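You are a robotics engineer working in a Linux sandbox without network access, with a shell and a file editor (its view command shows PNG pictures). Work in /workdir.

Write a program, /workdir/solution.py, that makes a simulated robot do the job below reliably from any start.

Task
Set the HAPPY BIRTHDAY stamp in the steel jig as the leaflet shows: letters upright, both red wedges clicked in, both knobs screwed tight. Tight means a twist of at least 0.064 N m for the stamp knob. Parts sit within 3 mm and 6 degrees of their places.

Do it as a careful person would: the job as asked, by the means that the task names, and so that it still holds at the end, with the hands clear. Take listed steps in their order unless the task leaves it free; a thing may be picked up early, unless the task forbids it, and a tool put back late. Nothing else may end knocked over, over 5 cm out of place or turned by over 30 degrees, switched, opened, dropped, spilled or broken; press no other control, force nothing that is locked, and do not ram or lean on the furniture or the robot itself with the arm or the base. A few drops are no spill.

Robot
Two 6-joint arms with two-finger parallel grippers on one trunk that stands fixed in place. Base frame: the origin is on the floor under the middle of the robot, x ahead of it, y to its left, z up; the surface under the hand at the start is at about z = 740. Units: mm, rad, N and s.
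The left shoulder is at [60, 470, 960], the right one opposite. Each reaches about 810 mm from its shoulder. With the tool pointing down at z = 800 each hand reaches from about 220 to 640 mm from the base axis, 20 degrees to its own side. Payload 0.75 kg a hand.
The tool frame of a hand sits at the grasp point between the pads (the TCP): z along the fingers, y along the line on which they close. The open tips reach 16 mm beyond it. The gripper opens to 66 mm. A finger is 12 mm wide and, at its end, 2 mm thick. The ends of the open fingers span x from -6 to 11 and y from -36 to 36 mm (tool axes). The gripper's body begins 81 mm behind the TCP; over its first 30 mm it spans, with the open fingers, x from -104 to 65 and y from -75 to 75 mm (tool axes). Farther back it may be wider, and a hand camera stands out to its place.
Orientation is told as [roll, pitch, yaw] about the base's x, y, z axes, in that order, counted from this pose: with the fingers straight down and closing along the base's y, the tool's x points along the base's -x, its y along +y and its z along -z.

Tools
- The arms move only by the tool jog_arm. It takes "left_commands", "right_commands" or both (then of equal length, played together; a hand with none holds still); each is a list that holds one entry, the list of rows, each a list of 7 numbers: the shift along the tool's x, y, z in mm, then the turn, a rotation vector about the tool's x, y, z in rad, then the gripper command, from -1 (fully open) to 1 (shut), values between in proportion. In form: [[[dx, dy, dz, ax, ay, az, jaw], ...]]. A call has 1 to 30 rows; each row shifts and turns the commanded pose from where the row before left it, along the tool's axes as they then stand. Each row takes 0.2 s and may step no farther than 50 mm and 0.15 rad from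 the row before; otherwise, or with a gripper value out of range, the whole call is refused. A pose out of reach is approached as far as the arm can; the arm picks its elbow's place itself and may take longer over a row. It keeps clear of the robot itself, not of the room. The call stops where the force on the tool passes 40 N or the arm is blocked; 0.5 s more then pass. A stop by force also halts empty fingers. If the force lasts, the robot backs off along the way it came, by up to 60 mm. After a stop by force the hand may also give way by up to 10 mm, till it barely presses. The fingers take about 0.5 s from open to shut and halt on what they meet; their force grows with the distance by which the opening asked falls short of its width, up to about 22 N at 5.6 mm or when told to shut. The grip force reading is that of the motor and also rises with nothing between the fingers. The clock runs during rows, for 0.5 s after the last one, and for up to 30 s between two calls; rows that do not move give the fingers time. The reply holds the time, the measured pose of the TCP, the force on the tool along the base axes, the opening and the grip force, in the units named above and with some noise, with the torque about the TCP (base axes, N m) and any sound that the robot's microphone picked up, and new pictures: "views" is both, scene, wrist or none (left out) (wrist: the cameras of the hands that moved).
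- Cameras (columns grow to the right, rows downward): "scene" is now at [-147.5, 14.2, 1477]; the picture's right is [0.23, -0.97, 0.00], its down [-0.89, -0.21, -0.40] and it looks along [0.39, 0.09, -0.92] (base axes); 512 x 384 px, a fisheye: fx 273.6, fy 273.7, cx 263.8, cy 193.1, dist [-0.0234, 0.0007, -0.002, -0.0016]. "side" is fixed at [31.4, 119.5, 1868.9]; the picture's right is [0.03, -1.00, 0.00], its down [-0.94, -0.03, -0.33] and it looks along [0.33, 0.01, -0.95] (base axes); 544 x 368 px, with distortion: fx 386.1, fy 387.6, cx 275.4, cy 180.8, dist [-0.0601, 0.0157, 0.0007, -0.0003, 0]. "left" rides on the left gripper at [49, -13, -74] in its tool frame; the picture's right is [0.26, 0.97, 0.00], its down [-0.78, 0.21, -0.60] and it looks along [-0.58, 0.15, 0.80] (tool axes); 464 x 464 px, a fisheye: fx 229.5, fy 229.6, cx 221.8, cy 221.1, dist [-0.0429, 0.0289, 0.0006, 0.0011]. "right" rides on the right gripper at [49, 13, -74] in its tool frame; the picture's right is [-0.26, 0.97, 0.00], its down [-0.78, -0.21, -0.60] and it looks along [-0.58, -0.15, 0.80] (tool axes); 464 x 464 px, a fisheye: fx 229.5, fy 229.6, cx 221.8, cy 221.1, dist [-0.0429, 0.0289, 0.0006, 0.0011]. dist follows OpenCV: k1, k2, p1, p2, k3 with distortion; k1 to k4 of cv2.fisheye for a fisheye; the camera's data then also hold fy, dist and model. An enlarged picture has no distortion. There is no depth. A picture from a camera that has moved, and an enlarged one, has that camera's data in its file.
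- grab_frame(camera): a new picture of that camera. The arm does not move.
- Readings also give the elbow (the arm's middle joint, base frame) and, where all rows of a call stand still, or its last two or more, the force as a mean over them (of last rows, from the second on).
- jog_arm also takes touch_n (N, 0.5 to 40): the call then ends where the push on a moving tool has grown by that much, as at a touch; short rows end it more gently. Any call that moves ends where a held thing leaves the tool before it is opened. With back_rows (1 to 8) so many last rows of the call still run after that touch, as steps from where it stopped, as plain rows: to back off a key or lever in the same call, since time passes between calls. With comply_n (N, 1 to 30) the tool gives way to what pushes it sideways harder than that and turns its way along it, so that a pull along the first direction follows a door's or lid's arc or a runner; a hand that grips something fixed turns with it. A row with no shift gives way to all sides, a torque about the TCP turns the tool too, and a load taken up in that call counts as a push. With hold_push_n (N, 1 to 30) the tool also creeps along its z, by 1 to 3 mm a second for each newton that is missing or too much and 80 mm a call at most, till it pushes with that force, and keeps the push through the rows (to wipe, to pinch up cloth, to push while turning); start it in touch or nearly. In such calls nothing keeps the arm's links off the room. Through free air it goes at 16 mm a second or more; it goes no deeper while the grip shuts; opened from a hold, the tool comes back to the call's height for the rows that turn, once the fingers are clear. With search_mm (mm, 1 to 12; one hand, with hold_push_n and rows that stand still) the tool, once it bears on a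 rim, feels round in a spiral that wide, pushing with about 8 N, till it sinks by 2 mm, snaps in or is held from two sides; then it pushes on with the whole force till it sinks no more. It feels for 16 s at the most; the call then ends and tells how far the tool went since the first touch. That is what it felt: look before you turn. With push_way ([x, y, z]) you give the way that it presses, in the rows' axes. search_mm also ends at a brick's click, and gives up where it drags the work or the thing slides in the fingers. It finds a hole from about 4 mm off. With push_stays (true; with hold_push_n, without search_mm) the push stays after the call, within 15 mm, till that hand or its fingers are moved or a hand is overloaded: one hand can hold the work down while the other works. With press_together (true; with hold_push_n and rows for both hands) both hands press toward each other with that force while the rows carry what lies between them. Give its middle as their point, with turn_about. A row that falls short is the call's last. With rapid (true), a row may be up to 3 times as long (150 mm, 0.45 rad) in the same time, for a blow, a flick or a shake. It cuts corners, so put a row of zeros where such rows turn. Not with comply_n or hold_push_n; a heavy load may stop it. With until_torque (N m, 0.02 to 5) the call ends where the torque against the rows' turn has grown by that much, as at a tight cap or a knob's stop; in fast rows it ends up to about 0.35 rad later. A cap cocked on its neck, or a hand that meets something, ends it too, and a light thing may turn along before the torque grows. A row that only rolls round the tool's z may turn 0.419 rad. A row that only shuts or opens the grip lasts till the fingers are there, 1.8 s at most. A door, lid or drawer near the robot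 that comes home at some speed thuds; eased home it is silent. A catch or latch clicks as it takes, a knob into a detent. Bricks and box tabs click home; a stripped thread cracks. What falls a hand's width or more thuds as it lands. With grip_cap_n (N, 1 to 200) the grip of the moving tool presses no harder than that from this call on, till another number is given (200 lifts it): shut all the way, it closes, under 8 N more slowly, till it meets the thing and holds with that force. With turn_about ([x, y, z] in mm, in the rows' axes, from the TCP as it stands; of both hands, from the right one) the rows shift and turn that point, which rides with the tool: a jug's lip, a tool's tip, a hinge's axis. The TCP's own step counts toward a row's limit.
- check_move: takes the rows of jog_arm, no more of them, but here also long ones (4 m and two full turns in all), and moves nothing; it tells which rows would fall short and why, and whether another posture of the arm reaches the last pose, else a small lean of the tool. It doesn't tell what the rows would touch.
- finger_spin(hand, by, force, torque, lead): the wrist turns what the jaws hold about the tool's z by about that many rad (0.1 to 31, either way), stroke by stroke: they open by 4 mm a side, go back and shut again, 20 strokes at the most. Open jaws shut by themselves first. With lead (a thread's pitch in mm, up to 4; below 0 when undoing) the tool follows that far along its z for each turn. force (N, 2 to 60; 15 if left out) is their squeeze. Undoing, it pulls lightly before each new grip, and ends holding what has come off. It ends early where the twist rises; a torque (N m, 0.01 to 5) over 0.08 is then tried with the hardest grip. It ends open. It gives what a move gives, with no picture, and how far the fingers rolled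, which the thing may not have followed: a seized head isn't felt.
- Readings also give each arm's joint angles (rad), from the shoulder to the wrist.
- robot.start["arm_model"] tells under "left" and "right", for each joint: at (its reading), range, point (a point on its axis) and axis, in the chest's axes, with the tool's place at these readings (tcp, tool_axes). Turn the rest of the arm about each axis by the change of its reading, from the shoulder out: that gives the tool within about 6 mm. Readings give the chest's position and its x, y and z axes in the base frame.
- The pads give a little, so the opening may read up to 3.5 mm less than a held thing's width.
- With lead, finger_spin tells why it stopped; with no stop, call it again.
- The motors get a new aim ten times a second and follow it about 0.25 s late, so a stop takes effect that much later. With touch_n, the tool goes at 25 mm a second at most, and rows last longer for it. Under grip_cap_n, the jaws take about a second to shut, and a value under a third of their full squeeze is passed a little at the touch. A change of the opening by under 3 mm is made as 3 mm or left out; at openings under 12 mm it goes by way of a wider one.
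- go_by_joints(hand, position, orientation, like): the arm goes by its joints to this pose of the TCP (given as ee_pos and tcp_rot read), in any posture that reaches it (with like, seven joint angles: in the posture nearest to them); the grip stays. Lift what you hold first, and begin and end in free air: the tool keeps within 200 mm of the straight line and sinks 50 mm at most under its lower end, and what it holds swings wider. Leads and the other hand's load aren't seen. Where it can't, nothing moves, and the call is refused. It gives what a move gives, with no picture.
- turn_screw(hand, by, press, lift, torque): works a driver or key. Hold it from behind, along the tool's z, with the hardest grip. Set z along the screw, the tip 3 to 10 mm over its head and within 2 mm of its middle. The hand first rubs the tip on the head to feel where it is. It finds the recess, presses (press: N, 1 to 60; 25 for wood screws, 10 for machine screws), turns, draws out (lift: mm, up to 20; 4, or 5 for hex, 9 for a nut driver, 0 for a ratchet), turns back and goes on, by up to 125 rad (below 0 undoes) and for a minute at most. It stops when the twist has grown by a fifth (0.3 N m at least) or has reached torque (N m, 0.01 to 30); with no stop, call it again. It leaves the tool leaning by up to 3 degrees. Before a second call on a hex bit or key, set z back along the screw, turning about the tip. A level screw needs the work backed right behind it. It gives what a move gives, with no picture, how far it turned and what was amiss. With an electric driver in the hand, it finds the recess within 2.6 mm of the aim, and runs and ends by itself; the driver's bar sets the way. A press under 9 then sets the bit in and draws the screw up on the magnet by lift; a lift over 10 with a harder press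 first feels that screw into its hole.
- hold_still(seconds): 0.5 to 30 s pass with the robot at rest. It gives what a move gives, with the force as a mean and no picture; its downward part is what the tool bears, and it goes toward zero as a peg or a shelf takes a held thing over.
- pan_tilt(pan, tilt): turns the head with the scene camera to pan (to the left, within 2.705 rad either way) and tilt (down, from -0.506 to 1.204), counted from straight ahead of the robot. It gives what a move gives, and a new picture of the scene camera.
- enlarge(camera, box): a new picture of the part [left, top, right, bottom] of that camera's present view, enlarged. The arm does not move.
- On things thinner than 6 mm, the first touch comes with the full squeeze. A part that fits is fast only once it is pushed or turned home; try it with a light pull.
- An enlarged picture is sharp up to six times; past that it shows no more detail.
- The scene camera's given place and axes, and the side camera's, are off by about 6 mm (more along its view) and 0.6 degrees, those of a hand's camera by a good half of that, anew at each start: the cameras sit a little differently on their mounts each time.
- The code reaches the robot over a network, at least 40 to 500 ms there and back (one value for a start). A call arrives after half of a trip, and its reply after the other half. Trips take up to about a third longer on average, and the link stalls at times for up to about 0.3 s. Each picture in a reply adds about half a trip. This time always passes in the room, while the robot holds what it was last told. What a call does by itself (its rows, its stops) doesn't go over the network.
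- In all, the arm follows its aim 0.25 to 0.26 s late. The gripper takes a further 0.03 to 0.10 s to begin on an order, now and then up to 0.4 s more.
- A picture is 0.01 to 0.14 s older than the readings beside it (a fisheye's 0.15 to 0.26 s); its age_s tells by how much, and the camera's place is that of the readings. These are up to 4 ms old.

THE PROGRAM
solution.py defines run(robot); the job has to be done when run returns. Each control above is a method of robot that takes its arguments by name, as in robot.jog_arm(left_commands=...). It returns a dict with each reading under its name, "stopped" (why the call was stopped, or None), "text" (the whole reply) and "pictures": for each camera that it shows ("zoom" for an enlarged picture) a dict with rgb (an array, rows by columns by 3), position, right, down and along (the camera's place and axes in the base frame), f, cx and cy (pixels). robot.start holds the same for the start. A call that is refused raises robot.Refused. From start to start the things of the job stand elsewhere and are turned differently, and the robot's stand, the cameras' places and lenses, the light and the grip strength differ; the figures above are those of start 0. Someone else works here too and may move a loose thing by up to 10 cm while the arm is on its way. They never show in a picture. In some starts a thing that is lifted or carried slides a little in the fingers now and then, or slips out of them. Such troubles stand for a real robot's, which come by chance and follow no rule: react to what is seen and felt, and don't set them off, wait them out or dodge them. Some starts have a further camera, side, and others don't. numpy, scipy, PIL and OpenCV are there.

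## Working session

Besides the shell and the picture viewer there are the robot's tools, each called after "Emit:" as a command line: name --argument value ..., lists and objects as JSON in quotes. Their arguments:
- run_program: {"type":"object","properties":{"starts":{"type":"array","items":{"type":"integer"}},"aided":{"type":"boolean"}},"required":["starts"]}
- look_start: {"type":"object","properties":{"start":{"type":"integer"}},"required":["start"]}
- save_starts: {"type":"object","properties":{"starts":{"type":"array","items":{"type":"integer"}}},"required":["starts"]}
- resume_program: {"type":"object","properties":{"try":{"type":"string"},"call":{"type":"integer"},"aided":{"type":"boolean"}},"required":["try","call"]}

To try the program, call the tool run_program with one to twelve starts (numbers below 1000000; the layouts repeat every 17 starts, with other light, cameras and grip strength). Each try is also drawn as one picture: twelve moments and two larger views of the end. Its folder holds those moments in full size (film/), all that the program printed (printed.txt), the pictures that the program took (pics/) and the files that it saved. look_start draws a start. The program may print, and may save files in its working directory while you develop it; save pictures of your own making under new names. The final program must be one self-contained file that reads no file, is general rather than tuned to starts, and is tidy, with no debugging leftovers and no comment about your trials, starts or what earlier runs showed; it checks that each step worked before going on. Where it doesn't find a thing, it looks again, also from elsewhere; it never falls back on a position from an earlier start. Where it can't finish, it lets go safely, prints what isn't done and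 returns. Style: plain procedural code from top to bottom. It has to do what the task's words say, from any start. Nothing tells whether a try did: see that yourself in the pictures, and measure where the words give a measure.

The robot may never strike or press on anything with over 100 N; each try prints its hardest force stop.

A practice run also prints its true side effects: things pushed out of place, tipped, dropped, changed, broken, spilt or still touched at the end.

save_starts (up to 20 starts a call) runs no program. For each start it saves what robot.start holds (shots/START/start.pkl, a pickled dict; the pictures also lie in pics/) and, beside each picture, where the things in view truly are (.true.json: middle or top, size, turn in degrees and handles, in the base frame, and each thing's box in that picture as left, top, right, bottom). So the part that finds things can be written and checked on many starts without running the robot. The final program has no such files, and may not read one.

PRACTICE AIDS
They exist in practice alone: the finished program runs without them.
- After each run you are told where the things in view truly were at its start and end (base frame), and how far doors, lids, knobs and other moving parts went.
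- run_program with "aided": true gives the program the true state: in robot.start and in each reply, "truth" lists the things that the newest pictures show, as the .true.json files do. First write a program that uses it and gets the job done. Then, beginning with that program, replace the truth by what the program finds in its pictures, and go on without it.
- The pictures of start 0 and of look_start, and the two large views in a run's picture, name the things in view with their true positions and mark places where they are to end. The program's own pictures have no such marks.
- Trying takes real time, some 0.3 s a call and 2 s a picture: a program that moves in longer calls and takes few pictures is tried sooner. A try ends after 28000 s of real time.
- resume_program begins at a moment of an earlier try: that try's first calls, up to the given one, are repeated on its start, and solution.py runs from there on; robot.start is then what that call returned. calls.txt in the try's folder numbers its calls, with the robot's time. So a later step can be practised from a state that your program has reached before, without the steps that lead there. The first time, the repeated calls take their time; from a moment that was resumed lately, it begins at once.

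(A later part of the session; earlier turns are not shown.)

```bash
cd /workdir && ls -la . src dev && wc -l src/*.py && cat src/p1_geometry.py src/p2_models.py
```

```text
.:
total 44
drwxr-xr-x  8 agent agent 4096 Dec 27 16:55 .
drwxr-xr-x 22 root  root  4096 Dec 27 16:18 ..
drwxr-xr-x  2 agent agent 4096 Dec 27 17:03 dev
drwxr-xr-x  2 agent agent 4096 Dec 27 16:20 pics
drwxr-xr-x 28 agent agent 4096 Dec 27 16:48 runs
drwxr-xr-x 19 agent agent 4096 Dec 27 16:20 shots
-rw-r--r--  1 agent agent 8525 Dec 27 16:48 solution.py
drwxr-xr-x  2 agent agent 4096 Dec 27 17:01 src
drwxr-xr-x  3 agent agent 4096 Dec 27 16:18 start0

dev:
total 226032
drwxr-xr-x 2 agent agent     4096 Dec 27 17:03 .
drwxr-xr-x 8 agent agent     4096 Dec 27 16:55 ..
-rw-r--r-- 1 agent agent     4439 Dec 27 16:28 base.py
-rw-r--r-- 1 agent agent     2489 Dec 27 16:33 calib_data.py
-rw-r--r-- 1 agent agent     2581 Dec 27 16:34 calib_fit.py
-rw-r--r-- 1 agent agent     2107 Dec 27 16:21 explore1.py
-rw-r--r-- 1 agent agent     1361 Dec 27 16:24 explore2.py
-rw-r--r-- 1 agent agent     1718 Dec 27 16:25 explore3.py
-rw-r--r-- 1 agent agent     2084 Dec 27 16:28 explore4.py
-rw-r--r-- 1 agent agent     1988 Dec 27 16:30 explore5.py
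-rw-r--r-- 1 agent agent     1224 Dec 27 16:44 explore6.py
-rw-r--r-- 1 agent agent     1270 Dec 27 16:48 explore7.py
-rw-r--r-- 1 agent agent     1889 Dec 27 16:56 fingerfit.pkl
-rw-r--r-- 1 agent agent 65915561 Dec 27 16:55 fingers.pkl
-rw-r--r-- 1 agent agent     2580 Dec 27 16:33 glyph.py
-rw-r--r-- 1 agent agent    68289 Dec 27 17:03 layouts.pkl
-rw-r--r-- 1 agent agent      962 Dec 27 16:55 lib.py
-rw-r--r-- 1 agent agent     2882 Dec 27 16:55 m_finger.py
-rw-r--r-- 1 agent agent     1566 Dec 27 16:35 m_frame.py
-rw-r--r-- 1 agent agent     3911 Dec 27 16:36 m_rest.py
-rw-r--r-- 1 agent agent     5119 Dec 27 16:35 meas.py
-rw-r--r-- 1 agent agent     1006 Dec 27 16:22 mont.py
-rw-r--r-- 1 agent agent      966 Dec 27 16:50 plot.py
-rw-r--r-- 1 agent agent     2816 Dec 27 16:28 rig.py
-rw-r--r-- 1 agent agent     1481 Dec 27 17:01 t_survey.py
-rw-r--r-- 1 agent agent     1226 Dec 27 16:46 v1.py
-rw-r--r-- 1 agent agent      852 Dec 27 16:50 v2.py
-rw-r--r-- 1 agent agent     1268 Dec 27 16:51 v3.py
-rw-r--r-- 1 agent agent      473 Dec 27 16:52 v4.py
-rw-r--r-- 1 agent agent     1394 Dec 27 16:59 v5.py
-rw-r--r-- 1 agent agent     1033 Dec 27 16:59 v6.py
-rw-r--r-- 1 agent agent     1402 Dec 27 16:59 v7.py
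-rw-r--r-- 1 agent agent      433 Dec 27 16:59 v8.py
-rw-r--r-- 1 agent agent      763 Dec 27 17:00 v9.py
-rw-r--r-- 1 agent agent 82665183 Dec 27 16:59 views.pkl
-rw-r--r-- 1 agent agent 82665183 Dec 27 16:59 views_cal.pkl

src:
total 52
drwxr-xr-x 2 agent agent 4096 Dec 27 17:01 .
drwxr-xr-x 8 agent agent 4096 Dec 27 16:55 ..
-rw-r--r-- 1 agent agent 5454 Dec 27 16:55 p1_geometry.py
-rw-r--r-- 1 agent agent 6118 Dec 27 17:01 p2_models.py
-rw-r--r-- 1 agent agent 5834 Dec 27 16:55 p3_fit.py
-rw-r--r-- 1 agent agent 4379 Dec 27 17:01 p4_letters.py
-rw-r--r-- 1 agent agent 8223 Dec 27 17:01 p5_survey.py
  137 src/p1_geometry.py
  124 src/p2_models.py
  108 src/p3_fit.py
   86 src/p4_letters.py
  173 src/p5_survey.py
  628 total
"""Sets the HAPPY BIRTHDAY stamp in its steel jig, in the order that the leaflet gives.

The head camera finds the parts, and the stamps serve as landmarks for calibrating cameras and joints.
Each part is measured again by a hand camera before it is gripped, while it is held and once it is placed.
Units are mm, rad, N and s. A pose is a 4 x 4 matrix in the base frame unless it is said otherwise.
"""
import itertools
from types import SimpleNamespace as Record

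import cv2
import numpy as np
from numpy.linalg import inv, norm
from scipy import ndimage
from scipy.optimize import least_squares
from scipy.spatial import ConvexHull
from scipy.spatial.transform import Rotation


# ---------------------------------------------------------------- poses and cameras

X, Y, Z = np.eye(3)
DEG = np.pi / 180
TABLE = 740.0


def rigid(shift=(0, 0, 0), turn=(0, 0, 0)):
    """The pose with this origin and rotation vector; arrays of them give arrays of poses."""
    shift, turn = np.broadcast_arrays(np.asarray(shift, float), np.asarray(turn, float))
    pose = np.zeros(shift.shape[:-1] + (4, 4))
    pose[..., :3, :3] = Rotation.from_rotvec(turn.reshape(-1, 3).copy()).as_matrix().reshape(turn.shape + (3,))
    pose[..., :3, 3] = shift
    pose[..., 3, 3] = 1
    return pose


def about(axis, angle):
    return rigid(turn=np.multiply.outer(angle, axis))


def origin(pose):
    return pose[..., :3, 3]


def turn_of(pose):
    return Rotation.from_matrix(pose[..., :3, :3]).as_rotvec()


def heading(pose):
    return np.arctan2(pose[1, 0], pose[0, 0])


def carry(pose, points):
    """Points given in a pose's own axes, in the axes that the pose is given in."""
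    points = np.asarray(points, float)
    moved = points @ np.swapaxes(pose[..., :3, :3], -1, -2)
    return moved + (origin(pose) if points.ndim == 1 else origin(pose)[..., None, :])


def unit(vectors):
    return vectors / (norm(vectors, axis=-1, keepdims=True) + 1e-12)


def view_of(picture):
    """A picture of the robot's with its camera's nominal pose."""
    u, _, vt = np.linalg.svd(np.array([picture['right'], picture['down'], picture['along']], float).T)
    pose = rigid(picture['position'])
    pose[:3, :3] = u @ vt
    return Record(rgb=np.asarray(picture['rgb']), pose=pose,
                  focal=np.array([picture['f'], picture.get('fy', picture['f'])], float),
                  centre=np.array([picture['cx'], picture['cy']], float),
                  fisheye=picture['dist'] if picture.get('model') == 'fisheye' else None)


def project(view, points):
    local = (np.asarray(points, float) - origin(view.pose)) @ view.pose[:3, :3]
    if view.fisheye is None:
        return local[..., :2] / np.maximum(local[..., 2:], 1e-3) * view.focal + view.centre
    angle = np.arctan2(norm(local[..., :2], axis=-1, keepdims=True), local[..., 2:])
    radius = angle * np.polyval([*view.fisheye[::-1], 1], angle ** 2)
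    return unit(local[..., :2]) * radius * view.focal + view.centre


def rays(view, pixels):
    """The directions in which a view without distortion sees these pixels."""
    flat = (np.asarray(pixels, float) - view.centre) / view.focal
    return np.concatenate([flat, np.ones_like(flat[..., :1])], -1) @ view.pose[:3, :3].T


def on_level(view, pixels, height):
    way = rays(view, pixels)
    return origin(view.pose) + way * (height - view.pose[2, 3]) / way[..., 2:]


def in_picture(view, pixels, border):
    size = np.array(view.rgb.shape[1::-1])
    return ((pixels >= border) & (pixels <= size - 1 - border)).all(-1)


def sample(image, pixels):
    pixels = pixels.astype(np.float32)
    return cv2.remap(image, pixels[..., 0], pixels[..., 1], cv2.INTER_LINEAR, borderMode=cv2.BORDER_REPLICATE)


# ---------------------------------------------------------------- the arms' kinematics

UPPER_ARM, FOREARM, HAND = np.array([59.55, 0, 300]), 300.0, 199.8
SIDES = {'left': 1, 'right': -1}
DOWN = np.diag([-1.0, 1, -1, 1])


def links(arm, joints):
    """The poses of upper arm, forearm and tool at these joint angles."""
    q = np.moveaxis(np.asarray(joints, float), -1, 0)
    upper = rigid(arm.shoulder, np.multiply.outer(q[0], Z)) @ about(Y, q[1])
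    fore = upper @ rigid(UPPER_ARM, np.multiply.outer(q[2], Y))
    wrist = fore @ rigid(FOREARM * Z, np.multiply.outer(q[3], Z)) @ about(Y, q[4])
    return upper, fore, wrist @ rigid(HAND * Z, np.multiply.outer(q[5], Z))


def tool_at(arm, joints):
    return links(arm, joints)[2]


def joints_for(arm, tool):
    """The joint angles, elbow up and wrist bent down, for poses of the tool; nan where out of reach."""
    wrist = origin(tool) - HAND * tool[..., :3, 2] - arm.shoulder
    upper, lean = norm(UPPER_ARM), np.arctan2(UPPER_ARM[0], UPPER_ARM[2])
    cosine = ((wrist ** 2).sum(-1) - upper ** 2 - FOREARM ** 2) / (2 * upper * FOREARM)
    bend = np.arccos(np.clip(cosine, -1, 1))
    waist = np.arctan2(wrist[..., 1], wrist[..., 0])
    slope = np.arctan2(norm(wrist[..., :2], axis=-1), wrist[..., 2])
    shoulder = slope - np.arctan2(FOREARM * np.sin(bend), upper + FOREARM * np.cos(bend)) - lean
    rest = about(Y, -shoulder - bend - lean) @ about(Z, -waist) @ tool
    joints = np.stack([waist, shoulder, bend + lean, np.arctan2(rest[..., 1, 2], rest[..., 0, 2]),
                       np.arccos(np.clip(rest[..., 2, 2], -1, 1)),
                       np.arctan2(rest[..., 2, 1], -rest[..., 2, 0])], -1)
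    return np.where((np.abs(cosine) <= 1)[..., None], joints, np.nan)


# ---------------------------------------------------------------- the parts' shapes

def block(xs, ys, zs):
    return np.array(list(itertools.product(xs, ys, zs)), float)


def turned(profile, x=0.0, sides=32):
    """The corners of a solid of revolution about z, from its (height, radius) pairs."""
    angles = (np.arange(sides) + 0.5) * 2 * np.pi / sides
    return np.array([(x + r * np.cos(a), r * np.sin(a), z) for z, r in profile for a in angles])


def patch(xs, ys, z):
    return np.array([(xs[0], ys[0], z), (xs[1], ys[0], z), (xs[1], ys[1], z), (xs[0], ys[1], z)], float)


def faces_of(solid):
    return np.unique(ConvexHull(solid).equations.round(5), axis=0)


def shape_of(solids, marks=(), spacing=1.5):
    """A part's model from convex solids and polygons painted on it.

    It holds points along the outer edges, each with the edge's direction and the normals of its two faces.
    """
    faces = [faces_of(solid) for solid in solids]
    edges = []
    for solid, planes in zip(solids, faces):
        on = np.abs(solid @ planes[:, :3].T + planes[:, 3]) < 0.01
        for i, j in zip(*np.nonzero(np.triu(on.T.astype(int) @ on == 2, 1))):
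            edges.append((*solid[on[:, i] & on[:, j]], planes[i, :3], planes[j, :3]))
    for mark in marks:
        normal = unit(np.cross(mark[1] - mark[0], mark[2] - mark[1]))
        edges += [(a, b, normal, normal) for a, b in zip(mark, np.roll(mark, 1, 0))]
    rows = []
    for a, b, first, second in edges:
        count = max(1, int(norm(b - a) / spacing))
        rows += [(a + (b - a) * (k + 0.5) / count, unit(b - a), first, second) for k in range(count)]
    points, ways, first, second = np.array(rows).transpose(1, 0, 2)
    fold = (first * second).sum(1)
    buried = np.zeros(len(points), bool)
    for own, other in ((first, second), (second, first)):
        probe = points + 0.4 * unit(other - fold[:, None] * own) - 0.03 * own
        for planes in faces:
            buried |= (probe @ planes[:, :3].T + planes[:, 3] < 0).all(1) & (fold < 0.9999)
    keep = ~buried
    corners = np.vstack(solids)
    return Record(solids=solids, faces=faces, points=points[keep], ways=ways[keep], first=first[keep],
                  second=second[keep], sharp=((fold < 0.87) | (fold > 0.9999))[keep], corners=corners,
                  middle=(corners.min(0) + corners.max(0)) / 2)


STAMP_HEIGHT, STAMP_DEPTH = 36.0, 20.0
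FRAME_HEIGHT, SLOT_END, SLOT_MIDDLE, STUD_X, STUD_TOP = 16.0, 71.5, 21.0, 96.0, 28.0
JIG_HEIGHT = 8.0
WEDGE_THICKNESS = 13.0
RED_LINE = (-6.7, 6.7), (-8.9, -6.8)


def stamp_shape(length, marks):
    return shape_of([block((-length / 2, length / 2), (-10, 10), (0, STAMP_HEIGHT))], marks, 1.0)


def frame_shape():
    heights, along = (0, FRAME_HEIGHT), (-SLOT_END, SLOT_END)
    solids = [block(along, (-10.5, 10.5), heights)]
    marks = []
    for s in (-1, 1):
        solids += [block(along, (31.5 * s, 40 * s), heights), block((SLOT_END * s, 114 * s), (-40, 40), heights),
                   turned([(FRAME_HEIGHT, 3), (STUD_TOP - 0.8, 3), (STUD_TOP, 2.2)], STUD_X * s, 16)]
        y = SLOT_MIDDLE * s
        marks.append(np.array([(74, y, FRAME_HEIGHT), (83, y - 7, FRAME_HEIGHT), (83, y + 7, FRAME_HEIGHT)], float))
    return shape_of(solids, marks, 2.0)


def jig_shape():
    stop = np.vstack([block((-15, 15), (0, 8), (JIG_HEIGHT,)), block((-15, 15), (0,), (13,)),
                      block((-15, 15), (2.5, 8), (16,))])
    places = [rigid((x, 40.5, 0)) for x in (-85, 85)] + [rigid((114.6, 0, 0), -90 * DEG * Z)]
    stops = [carry(about(Z, a) @ place, stop) for a in (0, np.pi) for place in places]
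    return shape_of(stops + [block((-127.5, 127.5), (-53.2, 53.2), (0, JIG_HEIGHT))], spacing=2.0)


def wedge_shape():
    """Upright, with its tip at the origin."""
    body = np.vstack([block((-4.4, 4.4), (-9.85, 9.85), (0,)), block((-6.5, 6.5), (-9.85, 9.85), (10, 38))])
    return shape_of([body] + [block((-6.5, 6.5), (9.85 * s, 13.6 * s), (16, 19)) for s in (-1, 1)], spacing=1.0)


def knob_shape():
    """Upright, with the mouth of its hole at the origin."""
    hole = turned([(0, 3.3)], sides=12)[::-1]
    return shape_of([turned([(0, 10.5), (1, 11), (22, 8.5)]), turned([(22, 8.5), (29, 14), (41, 14), (46, 9)])],
                    [hole], 1.0)


def kind_of(name, shape, colour, rests, twins=(0,), grips=(), rounding=0.0):
    """A kind of part.

    Rests are the turns in which it can lie on a level, the steadiest first. Twins are the turns about its own z
    that change nothing. Grips are the (axis, point) pairs at which the fingertips may close on it.
    """
    rests = [rigid(turn=turn) for turn in rests]
    rests = [rigid(-carry(rest, shape.middle) * (1, 1, 0) - carry(rest, shape.corners)[:, 2].min() * Z) @ rest
             for rest in rests]
    boxes = [(rigid((s.min(0) + s.max(0)) / 2), np.ptp(s, axis=0) / 2, rounding) for s in shape.solids]
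    return Record(name=name, shape=shape, colour=colour, rests=rests, twins=about(Z, np.array(twins) * DEG),
                  grips=grips, boxes=boxes, radius=norm(shape.corners - shape.middle, axis=1).max())


QUARTER = np.pi / 2
STAMP_RESTS = [0 * X, QUARTER * Y, QUARTER * X, np.pi * X]
STAMP_GRIPS = [(axis, (0, 0, z)) for axis in (Y, X) for z in (23, 13)]
LETTER_STAMP = kind_of('stamp', stamp_shape(16, [patch(*RED_LINE, STAMP_HEIGHT)]), 'tan', STAMP_RESTS, (0,), STAMP_GRIPS)
FLOWER_STAMP = kind_of('stamp', stamp_shape(24, []), 'tan', STAMP_RESTS, (0, 180), STAMP_GRIPS)
FRAME = kind_of('frame', frame_shape(), 'teal', [0 * X], (0,), [(Y, (x, 0, 6)) for x in (0, -20, 20)])
WEDGE = kind_of('wedge', wedge_shape(), 'red', [QUARTER * Y], (0, 180), [(Y, (0, 0, 27))])
KNOB = kind_of('knob', knob_shape(), 'brown', [86 * DEG * Y, 0 * X], range(0, 360, 15), [(Y, (0, 0, 32))], 8.0)
JIG = kind_of('jig', jig_shape(), 'grey', [0 * X], (0, 180))
DRAWING = kind_of('drawing', shape_of([block((-194, 194), (117, 257), (-0.1, 0))], spacing=8.0), 'teal', [0 * X])
DRAWING.rests = [rigid(-94 * Y, 60 * DEG * X)]
LEAFLET = kind_of('leaflet', shape_of([block((-211, 211), (0, 305), (-40, 0))], spacing=8.0), 'grey', [0 * X])
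```

```bash
cd /workdir && cat src/p3_fit.py src/p4_letters.py src/p5_survey.py
```

```text
# ---------------------------------------------------------------- fitting a shape to a picture's edges

def hidden_by(faces, eye, points, margin):
    """Which points lie behind a convex solid, grown by a margin, as seen from the eye."""
    near = faces[:, :3] @ eye + faces[:, 3] - margin
    far = points @ faces[:, :3].T + faces[:, 3] - margin
    crossing = near / (near - far + 1e-12)
    enter = np.where((near > 0) & (far <= 0), crossing, 0).max(1)
    leave = np.where((near <= 0) & (far > 0), crossing, 1).min(1)
    return (enter < leave) & ~((near > 0) & (far > 0)).any(1)


def edges_in_view(view, shape, pose, screens):
    """Which of a shape's edge points a view shows. Screens are the (faces, pose, margin) of other solids."""
    eye = carry(inv(pose), origin(view.pose))
    first, second = (((eye - shape.points) * normal).sum(1) > 0 for normal in (shape.first, shape.second))
    shown = (first != second) | (first & second & shape.sharp)
    shown = np.flatnonzero(shown & in_picture(view, project(view, carry(pose, shape.points)), 5))
    for faces, place, margin in [(faces, pose, -0.15) for faces in shape.faces] + screens:
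        back = inv(place)
        shown = shown[~hidden_by(faces, carry(back, origin(view.pose)), carry(back @ pose, shape.points[shown]), margin)]
    return shown


def edges_across(view, pixels, normals, reach):
    """The picture's edges along each normal: their offsets in pixels, and how clear each is, from 0 to 1."""
    steps = np.arange(-reach - 4, reach + 5)
    along = normals[:, ::-1] * (1, -1)
    grid = (pixels[:, None, None] + steps[:, None, None] * normals[:, None, None]
            + np.arange(-3, 4)[:, None] * along[:, None, None])
    strip = sample(view.rgb, grid.reshape(len(pixels), -1, 2)).reshape(len(pixels), len(steps), -1, 3)
    strip = strip.mean(2, dtype=np.float32)
    level = ndimage.uniform_filter1d(strip, 7, axis=1) + 10
    slope = ndimage.gaussian_filter1d(strip, 1.0, axis=1, order=1)
    grey = level / level.sum(2, keepdims=True) * slope.sum(2, keepdims=True)
    size = norm(grey, axis=2) + 2.5 * norm(slope - grey, axis=2)
    before, after = np.roll(size, 1, 1), np.roll(size, -1, 1)
    crisp = size - (np.roll(size, 3, 1) + np.roll(size, -3, 1)) / 2
    contrast = np.maximum(crisp - 1.5 * np.median(size), 0) / level.mean(2)
    clear = np.where((size > before) & (size >= after), contrast / (contrast + 0.04), 0)
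    offsets = steps + np.clip(0.5 * (before - after) / (before - 2 * size + after - 1e-9), -0.5, 0.5)
    return offsets[:, 4:-4], clear[:, 4:-4]


GUESSES = np.vstack([np.zeros(6), np.random.default_rng(0).normal(size=(2500, 6))])


def fit(views, shape, pose, spread, axes=None, screens=()):
    """Fit a shape's pose to the edges in some views.

    Spread is how far the given pose may be off: three shifts and three turns in degrees, in the base's axes or in
    those of the pose `axes`. Returns the pose, the share of its edges that were found and its remaining spread.
    """
    pivot = rigid(carry(pose, shape.middle))
    if axes is not None:
        pivot[:3, :3] = axes[:3, :3]
    local = inv(pivot) @ pose
    spread = np.asarray(spread, float) * np.repeat([1, DEG], 3)

    def posed(x):
        return pivot @ rigid((x * spread)[..., :3], (x * spread)[..., 3:]) @ local

    def measure(x, reach):
        """The edges near the outline at x, and how far each unit of x moves the outline across them."""
        poses, lines = posed(x + np.vstack([np.zeros(6), 0.01 * np.eye(6)])), []
        for view in views:
            shown = edges_in_view(view, shape, poses[0], list(screens))
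            shown = shown[::1 + len(shown) // 500]
            if len(shown):
                pixels = project(view, carry(poses, shape.points[shown]))
                ahead = project(view, carry(poses[0], shape.points[shown] + 0.01 * shape.ways[shown]))
                normals = unit(ahead - pixels[0])[:, ::-1] * (1, -1)
                lines.append((view, pixels[0], normals, 100 * ((pixels[1:] - pixels[0]) * normals).sum(2).T))
        if sum(len(line[1]) for line in lines) < 12:
            return None
        slopes = np.vstack([line[3] for line in lines])
        scale = np.sqrt((slopes ** 2).sum(1).mean())
        reach = int(np.clip(reach * scale, 5, 90))
        offsets, clear = (np.vstack(part) for part in zip(*(edges_across(*line[:3], reach) for line in lines)))
        return slopes, scale, reach, offsets, clear

    x = np.zeros(6)
    for width in (1.0, 0.35, 0.12):
        found = measure(x, 3 * width)
        if found is None:
            return pose, 0.0, spread / np.repeat([1, DEG], 3)
        slopes, scale, reach, offsets, clear = found
        if width * scale < 1:
            break
        blur = max(0.8, 0.2 * width * scale)
        score = np.minimum(ndimage.gaussian_filter1d(clear, blur, axis=1, mode='constant') * blur * 2.5, 1)
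        columns = np.clip(np.rint(width * GUESSES @ slopes.T).astype(int) + reach, 0, 2 * reach)
        total = score[np.arange(len(score)), columns].mean(1) - 0.004 * ((x + width * GUESSES) ** 2).sum(1)
        x = x + width * GUESSES[total.argmax()]
    for blurs in ((3, 2, 2, 1.5), (1.5, 1, 1, 1)):
        slopes, _, _, offsets, clear = measure(x, 0) or found
        step, rows = np.zeros(6), np.arange(len(slopes))
        for blur in blurs:
            weights = clear * np.exp(-0.5 * ((offsets - (slopes @ step)[:, None]) / blur) ** 2)
            best = weights.argmax(1)
            weighted = slopes.T * weights[rows, best]
            information = weighted @ slopes + np.eye(6)
            step = np.linalg.solve(information, weighted @ offsets[rows, best] - x)
        x = x + step
    share = (weights[rows, best] > 0.15).mean()
    return posed(x), share, np.sqrt(np.diag(inv(information))) * spread / np.repeat([1, DEG], 3)


# ---------------------------------------------------------------- reading a stamp's top

def bar(left, right, low, high):
    return [(left, low), (right, low), (right, high), (left, high)]


def slant(x0, y0, x1, y1, width):
    return [(x0, y0), (x0 + width, y0), (x1 + width, y1), (x1, y1)]


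def bowl(right, low, high):
    angles = np.linspace(-np.pi / 2, np.pi / 2, 13)
    r, y = (high - low) / 2, (low + high) / 2
    outer = [(-5, low), *zip(right - r + r * np.cos(angles), y + r * np.sin(angles)), (-5, high)]
    inner = [(-5, low + 2.1), *zip(right - r - 0.6 + (r - 2.1) * np.cos(angles), y + (r - 2.1) * np.sin(angles)),
             (-5, high - 2.1)]
    return outer + inner[::-1]


STEM = bar(-5.3, -2.6, -4.7, 8.2)
GLYPHS = {
    'A': [slant(-6.3, -4.7, -1.6, 8.2, 2.7), slant(3.6, -4.7, -1.1, 8.2, 2.7), bar(-3.5, 3.5, -1.4, 0.6)],
    'B': [STEM, bowl(5.3, 1.0, 8.2), bowl(6.0, -4.7, 3.0)],
    'D': [STEM, bowl(6.1, -4.7, 8.2)],
    'E': [bar(-4.9, -2.2, -4.7, 8.2), bar(-4, 5.2, 6.1, 8.2), bar(-4, 4.6, 0.8, 2.9), bar(-4, 5.5, -4.7, -2.6)],
    'F': [bar(-4.4, -1.7, -4.7, 8.2), bar(-4, 5.1, 6.1, 8.2), bar(-4, 4.8, 0.0, 2.1)],
    'H': [STEM, bar(2.8, 5.5, -4.7, 8.2), bar(-3, 3, 0.8, 3.1)],
    'I': [bar(-1.35, 1.35, -4.7, 8.2)],
    'K': [STEM, slant(-5.0, 0.2, 3.0, 8.2, 3.1), slant(3.4, -4.7, -2.3, 2.5, 3.2)],
    'L': [bar(-4.4, -1.7, -4.7, 8.2), bar(-4, 5.2, -4.7, -2.6)],
    'P': [bar(-4.9, -2.2, -4.7, 8.2), bowl(5.8, -0.1, 8.2)],
    'R': [STEM, bowl(5.6, 0.2, 8.2), slant(3.4, -4.7, 0.0, 0.8, 3.0)],
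    'T': [bar(-5.5, 5.5, 6.1, 8.2), bar(-1.35, 1.35, -4.7, 8.2)],
    'Y': [bar(-1.35, 1.35, -4.7, 0.8), slant(-1.4, 0.6, -5.9, 8.2, 2.8), slant(-1.4, 0.6, 3.1, 8.2, 2.8)],
}
FLOWER = '*'
SIGNS = [*GLYPHS, FLOWER]


def top_pattern(sign):
    """The middle 15 x 19 mm of a stamp's top, a pixel to a mm with y along the rows, centred and normalised."""
    image = np.full((190, 150, 3), 240, np.uint8)
    ring = np.exp(2j * np.pi * np.arange(24) / 24)
    if sign == FLOWER:
        discs = [(petal + 3.1 * ring, (215, 70, 100)) for petal in 4.7 * ring[::4]] + [(2.9 * ring, (245, 190, 70))]
        paints = [(np.c_[disc.real, disc.imag], colour) for disc, colour in discs]
    else:
        paints = [(stroke, (35, 35, 35)) for stroke in GLYPHS[sign]] + [(bar(*np.ravel(RED_LINE)), (200, 50, 55))]
    for polygon, colour in paints:
        cv2.fillPoly(image, [np.rint(np.array(polygon) * 160 + (1192, 1512)).astype(np.int32)], colour, shift=4)
    image = cv2.resize(cv2.GaussianBlur(image.astype(np.float32), (0, 0), 4), (15, 19), interpolation=cv2.INTER_AREA)
    image -= image.mean((0, 1))
    return image / norm(image)


PATTERNS = {sign: top_pattern(sign) for sign in SIGNS}


def likeness(view, pose, signs, reach):
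    """How well each sign matches on a stamp's top, for shifts in y and x of up to reach, a mm apart."""
    x, y = np.meshgrid(np.arange(-2 * reach - 14.5, 2 * reach + 15), np.arange(-2 * reach - 18.5, 2 * reach + 19))
    pixels = project(view, carry(pose, np.stack([x / 2, y / 2, np.full_like(x, STAMP_HEIGHT)], -1)))
    image = cv2.resize(sample(view.rgb, pixels).astype(np.float32), None, fx=0.5, fy=0.5, interpolation=cv2.INTER_AREA)
    return np.array([cv2.matchTemplate(image, PATTERNS[sign], cv2.TM_CCOEFF_NORMED) for sign in signs])


def peak_of(scores):
    """The shift in x and y from the middle of a table of scores to its peak."""
    row, column = np.add(np.unravel_index(scores[1:-1, 1:-1].argmax(), np.subtract(scores.shape, 2)), 1)
    a, b, c = np.array([scores[row, column - 1:column + 2], scores[row - 1:row + 2, column]]).T
    nudge = np.clip(0.5 * (a - c) / (a - 2 * b + c - 1e-9), -1, 1)
    return np.array([*((column, row) + nudge - len(scores) // 2), 0])


def read_top(view, pose, reach, step):
    """Read a stamp at turns `step` degrees apart: its sign, its pose, the match, and the lead over other readings."""
    turns = np.arange(0, 360, step) * DEG
    poses = pose @ about(Z, turns)
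    scores = np.array([likeness(view, trial, SIGNS, reach) for trial in poses])
    table = scores.max((2, 3))
    turn, sign = np.unravel_index(table.argmax(), table.shape)
    match = table[turn, sign]
    table[(np.cos(turns - turns[turn]) > 0.7) | (SIGNS[sign] == FLOWER), sign] = 0
    return SIGNS[sign], poses[turn] @ rigid(peak_of(scores[turn, sign])), match, match - table.max()


# ---------------------------------------------------------------- the survey by the head camera

RESTING = (2, 2, 0.3, 0.1, 0.1, 5)


def thing_of(kind, pose):
    return Record(kind=kind, pose=pose, sign=None, lead=0.0, set=False, troubles=0)


def middle_of(thing):
    return carry(thing.pose, thing.kind.shape.middle)


def upright(thing):
    return thing.pose[2, 2] > 0.95


def stitch(whole, tiles):
    """One view without distortion from pictures that one camera took from one place."""
    view = Record(pose=whole.pose, focal=np.array([1000.0, 1000.0]), centre=np.array([900.0, 520.0]), fisheye=None)
    points = origin(view.pose) + 1000 * rays(view, np.stack(np.meshgrid(np.arange(1800), np.arange(900)), -1))
    view.rgb = sample(whole.rgb, project(whole, points))
    depth = np.zeros(points.shape[:2])
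    for tile in tiles:
        pixels = project(tile, points)
        inside = np.minimum(pixels, np.array(tile.rgb.shape[1::-1]) - 1 - pixels).min(-1)
        view.rgb[inside > depth] = sample(tile.rgb, pixels)[inside > depth]
        depth = np.maximum(depth, inside)
    return view


def level_grid(xs, ys, height):
    x, y = np.meshgrid(xs, ys, indexing='ij')
    return np.stack([x, y, np.full(x.shape, height)], -1)


def colours_in(view):
    """Masks of the parts' colours, judged against the table's so that the light's cast drops out."""
    level = np.log(cv2.GaussianBlur(view.rgb.astype(np.float32), (0, 0), 1) + 8)
    tint = level[..., ::2] - level[..., 1:2]
    table = sample(tint, project(view, level_grid(range(300, 640, 10), range(-400, 400, 10), TABLE)))
    red, blue = np.moveaxis(tint - np.median(table, (0, 1)), -1, 0)
    return {'table': np.hypot(red, blue) < 0.09, 'teal': red < -0.13, 'red': (red > 0.27) & (blue > 0.03),
            'brown': (red > 0.4) & (blue < 0), 'tan': (red > 0.13) & (red < 0.42) & (blue < -0.08),
            'grey': (red > 0.065) & (red < 0.25) & (blue > 0.06)}


def blobs_in(mask, least):
    """The boxes (left, top, width, height) round a mask's larger blobs, the largest first."""
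    mask = cv2.morphologyEx(mask.astype(np.uint8), cv2.MORPH_OPEN, np.ones((3, 3), np.uint8))
    stats = cv2.connectedComponentsWithStats(mask)[2][1:]
    return [row[:4] for row in stats[np.argsort(-stats[:, 4])] if row[4] >= least]


def table_bounds(view, mask):
    """The near right and the far left corner of the table top that the view shows."""
    grid = level_grid(np.arange(150, 1100, 4.0), np.arange(-850, 750, 4.0), TABLE)
    bare = sample(mask.astype(np.uint8), project(view, grid))
    rows, columns = (np.flatnonzero(bare.mean(axis) > 0.2) for axis in (1, 0))
    return grid[rows[0], columns[0], :2], grid[rows[-1], columns[-1], :2]


def silhouette(view, solids, pose, corner=(0, 0), size=None):
    mask = np.zeros(size or view.rgb.shape[:2], np.uint8)
    for solid in solids:
        pixels = np.rint(16 * (project(view, carry(pose, solid)) - corner)).astype(np.int32)
        cv2.fillConvexPoly(mask, cv2.convexHull(pixels), 1, shift=4)
    return mask


def best_match(view, evidence, blob, kinds, yaws, level=TABLE):
    """The score, kind and resting pose that best explain a blob.

    Evidence is 1 on the wanted colour, -1 on others, and 0 where the view is blocked.
    """
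    centre = blob[:2] + blob[2:] / 2
    best = (-1.0, None, None)
    for kind in kinds:
        for rest in kind.rests:
            height = level + carry(rest, kind.shape.middle)[2]
            spot = on_level(view, centre, height)
            half = int(kind.radius * view.focal[0] / ((spot - origin(view.pose)) @ view.pose[:3, 2])) + 8
            span = blob[2:] // 2 - half // 4 + 6
            area = cv2.getRectSubPix(evidence, tuple(2 * (np.maximum(span, 6) + half) + 1), tuple(centre))
            for pose in rigid(spot - (height - level) * Z, np.multiply.outer(yaws, Z)) @ rest:
                window = centre - half, (2 * half + 1, 2 * half + 1)
                body = silhouette(view, kind.shape.solids, pose, *window)
                around = cv2.dilate(body, np.ones((7, 7), np.uint8))
                if kind.name == 'stamp' and carry(inv(pose), origin(view.pose))[2] > STAMP_HEIGHT:
                    body &= 1 - silhouette(view, [kind.shape.corners[1::2]], pose, *window)
                pattern = (1.5 * body - 0.5 * around).astype(np.float32)
                scores = cv2.matchTemplate(area, pattern, cv2.TM_CCORR) / np.abs(pattern).sum()
                _, score, _, at = cv2.minMaxLoc(scores)
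                if score > best[0]:
                    shifted = on_level(view, centre + at - np.array(scores.shape[::-1]) // 2, height)
                    best = (score, kind, rigid(shifted - spot) @ pose)
    return best


def find_all(view, mask, free, kinds, least, step, most=99):
    """The things of these kinds in the free part of a view, which is left smaller by them."""
    found, tried = [], set()
    while len(found) < most:
        blobs = [blob for blob in blobs_in(mask & free, least) if tuple(blob) not in tried]
        if not blobs:
            break
        tried.add(tuple(blobs[0]))
        evidence = np.where(mask, 1, -1).astype(np.float32) * free
        score, kind, pose = best_match(view, evidence, blobs[0], kinds, np.arange(0, 360, step) * DEG)
        if score > 0.4:
            thing = thing_of(kind, pose)
            if kind.name == 'stamp':
                identify(view, thing, 5, 10)
            thing.pose = fit([view], thing.kind.shape, thing.pose, RESTING)[0]
            thing.score = score
            claim(view, free, thing)
            found.append(thing)
    return found


def claim(view, free, thing):
    free &= cv2.dilate(silhouette(view, thing.kind.shape.solids, thing.pose), np.ones((3, 3), np.uint8)) == 0


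def identify(view, stamp, reach, step):
    """Read a stamp's top if the view shows it, and keep the reading if it is the clearest so far."""
    if unit(carry(inv(stamp.pose), origin(view.pose)) - STAMP_HEIGHT * Z)[2] < 0.25:
        return False
    sign, pose, match, lead = read_top(view, stamp.pose, reach, step)
    if match > 0.72 and lead * match > stamp.lead:
        stamp.sign, stamp.lead, stamp.pose = sign, lead * match, pose
        stamp.kind = FLOWER_STAMP if sign == FLOWER else LETTER_STAMP
    return match > 0.72


def find_leaflet(view, colours):
    """The leaflet, by the teal drawing on it."""
    teal = ndimage.binary_fill_holes(colours['teal'])
    evidence = np.where(teal, 1, -1).astype(np.float32)
    for blob in blobs_in(teal, 20000):
        score, _, pose = best_match(view, evidence, blob, [DRAWING], np.arange(-120, -59, 3) * DEG)
        if score > 0.7:
            return thing_of(LEAFLET, fit([view], DRAWING.shape, pose, (6, 6, 1, 0.2, 0.2, 2))[0])
    return None


def survey(view, fixtures):
    """The table's bounds, and all things in the head camera's view apart from the fixtures that are known."""
    colours = colours_in(view)
    low, high = table_bounds(view, colours['table'])
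    free = silhouette(view, [block(*zip(low + 3, high - 3), (TABLE,))], np.eye(4)) > 0
    known = {thing.kind.name for thing in fixtures}
    things = [] if 'leaflet' in known else list(filter(None, [find_leaflet(view, colours)]))
    for thing in fixtures + things:
        if thing.kind is not JIG:
            claim(view, free, thing)
    if 'frame' not in known:
        for frame in find_all(view, colours['teal'], free, [FRAME], 2000, 6, 1):
            arrows = carry(frame.pose, level_grid((-81, -80, -79, 79, 80, 81), (-22, -20, 20, 22), FRAME_HEIGHT))
            shine = sample(view.rgb, project(view, arrows))[..., 0]
            if shine[:3].mean() > shine[3:].mean():
                frame.pose = frame.pose @ about(Z, np.pi)
            things.append(frame)
    things += find_all(view, colours['red'], free, [WEDGE], 150, 12)
    things += find_all(view, colours['brown'], free, [KNOB], 150, 12)
    things += find_all(view, colours['tan'], free, [LETTER_STAMP, FLOWER_STAMP], 80, 20)
    if 'jig' not in known:
        for jig in find_all(view, colours['grey'], free, [JIG], 8000, 6, 1):
            jig.pose = jig.pose @ JIG.twins[int(jig.pose[1, 0] > 0)]
            things.append(jig)
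    return (low, high), things
```

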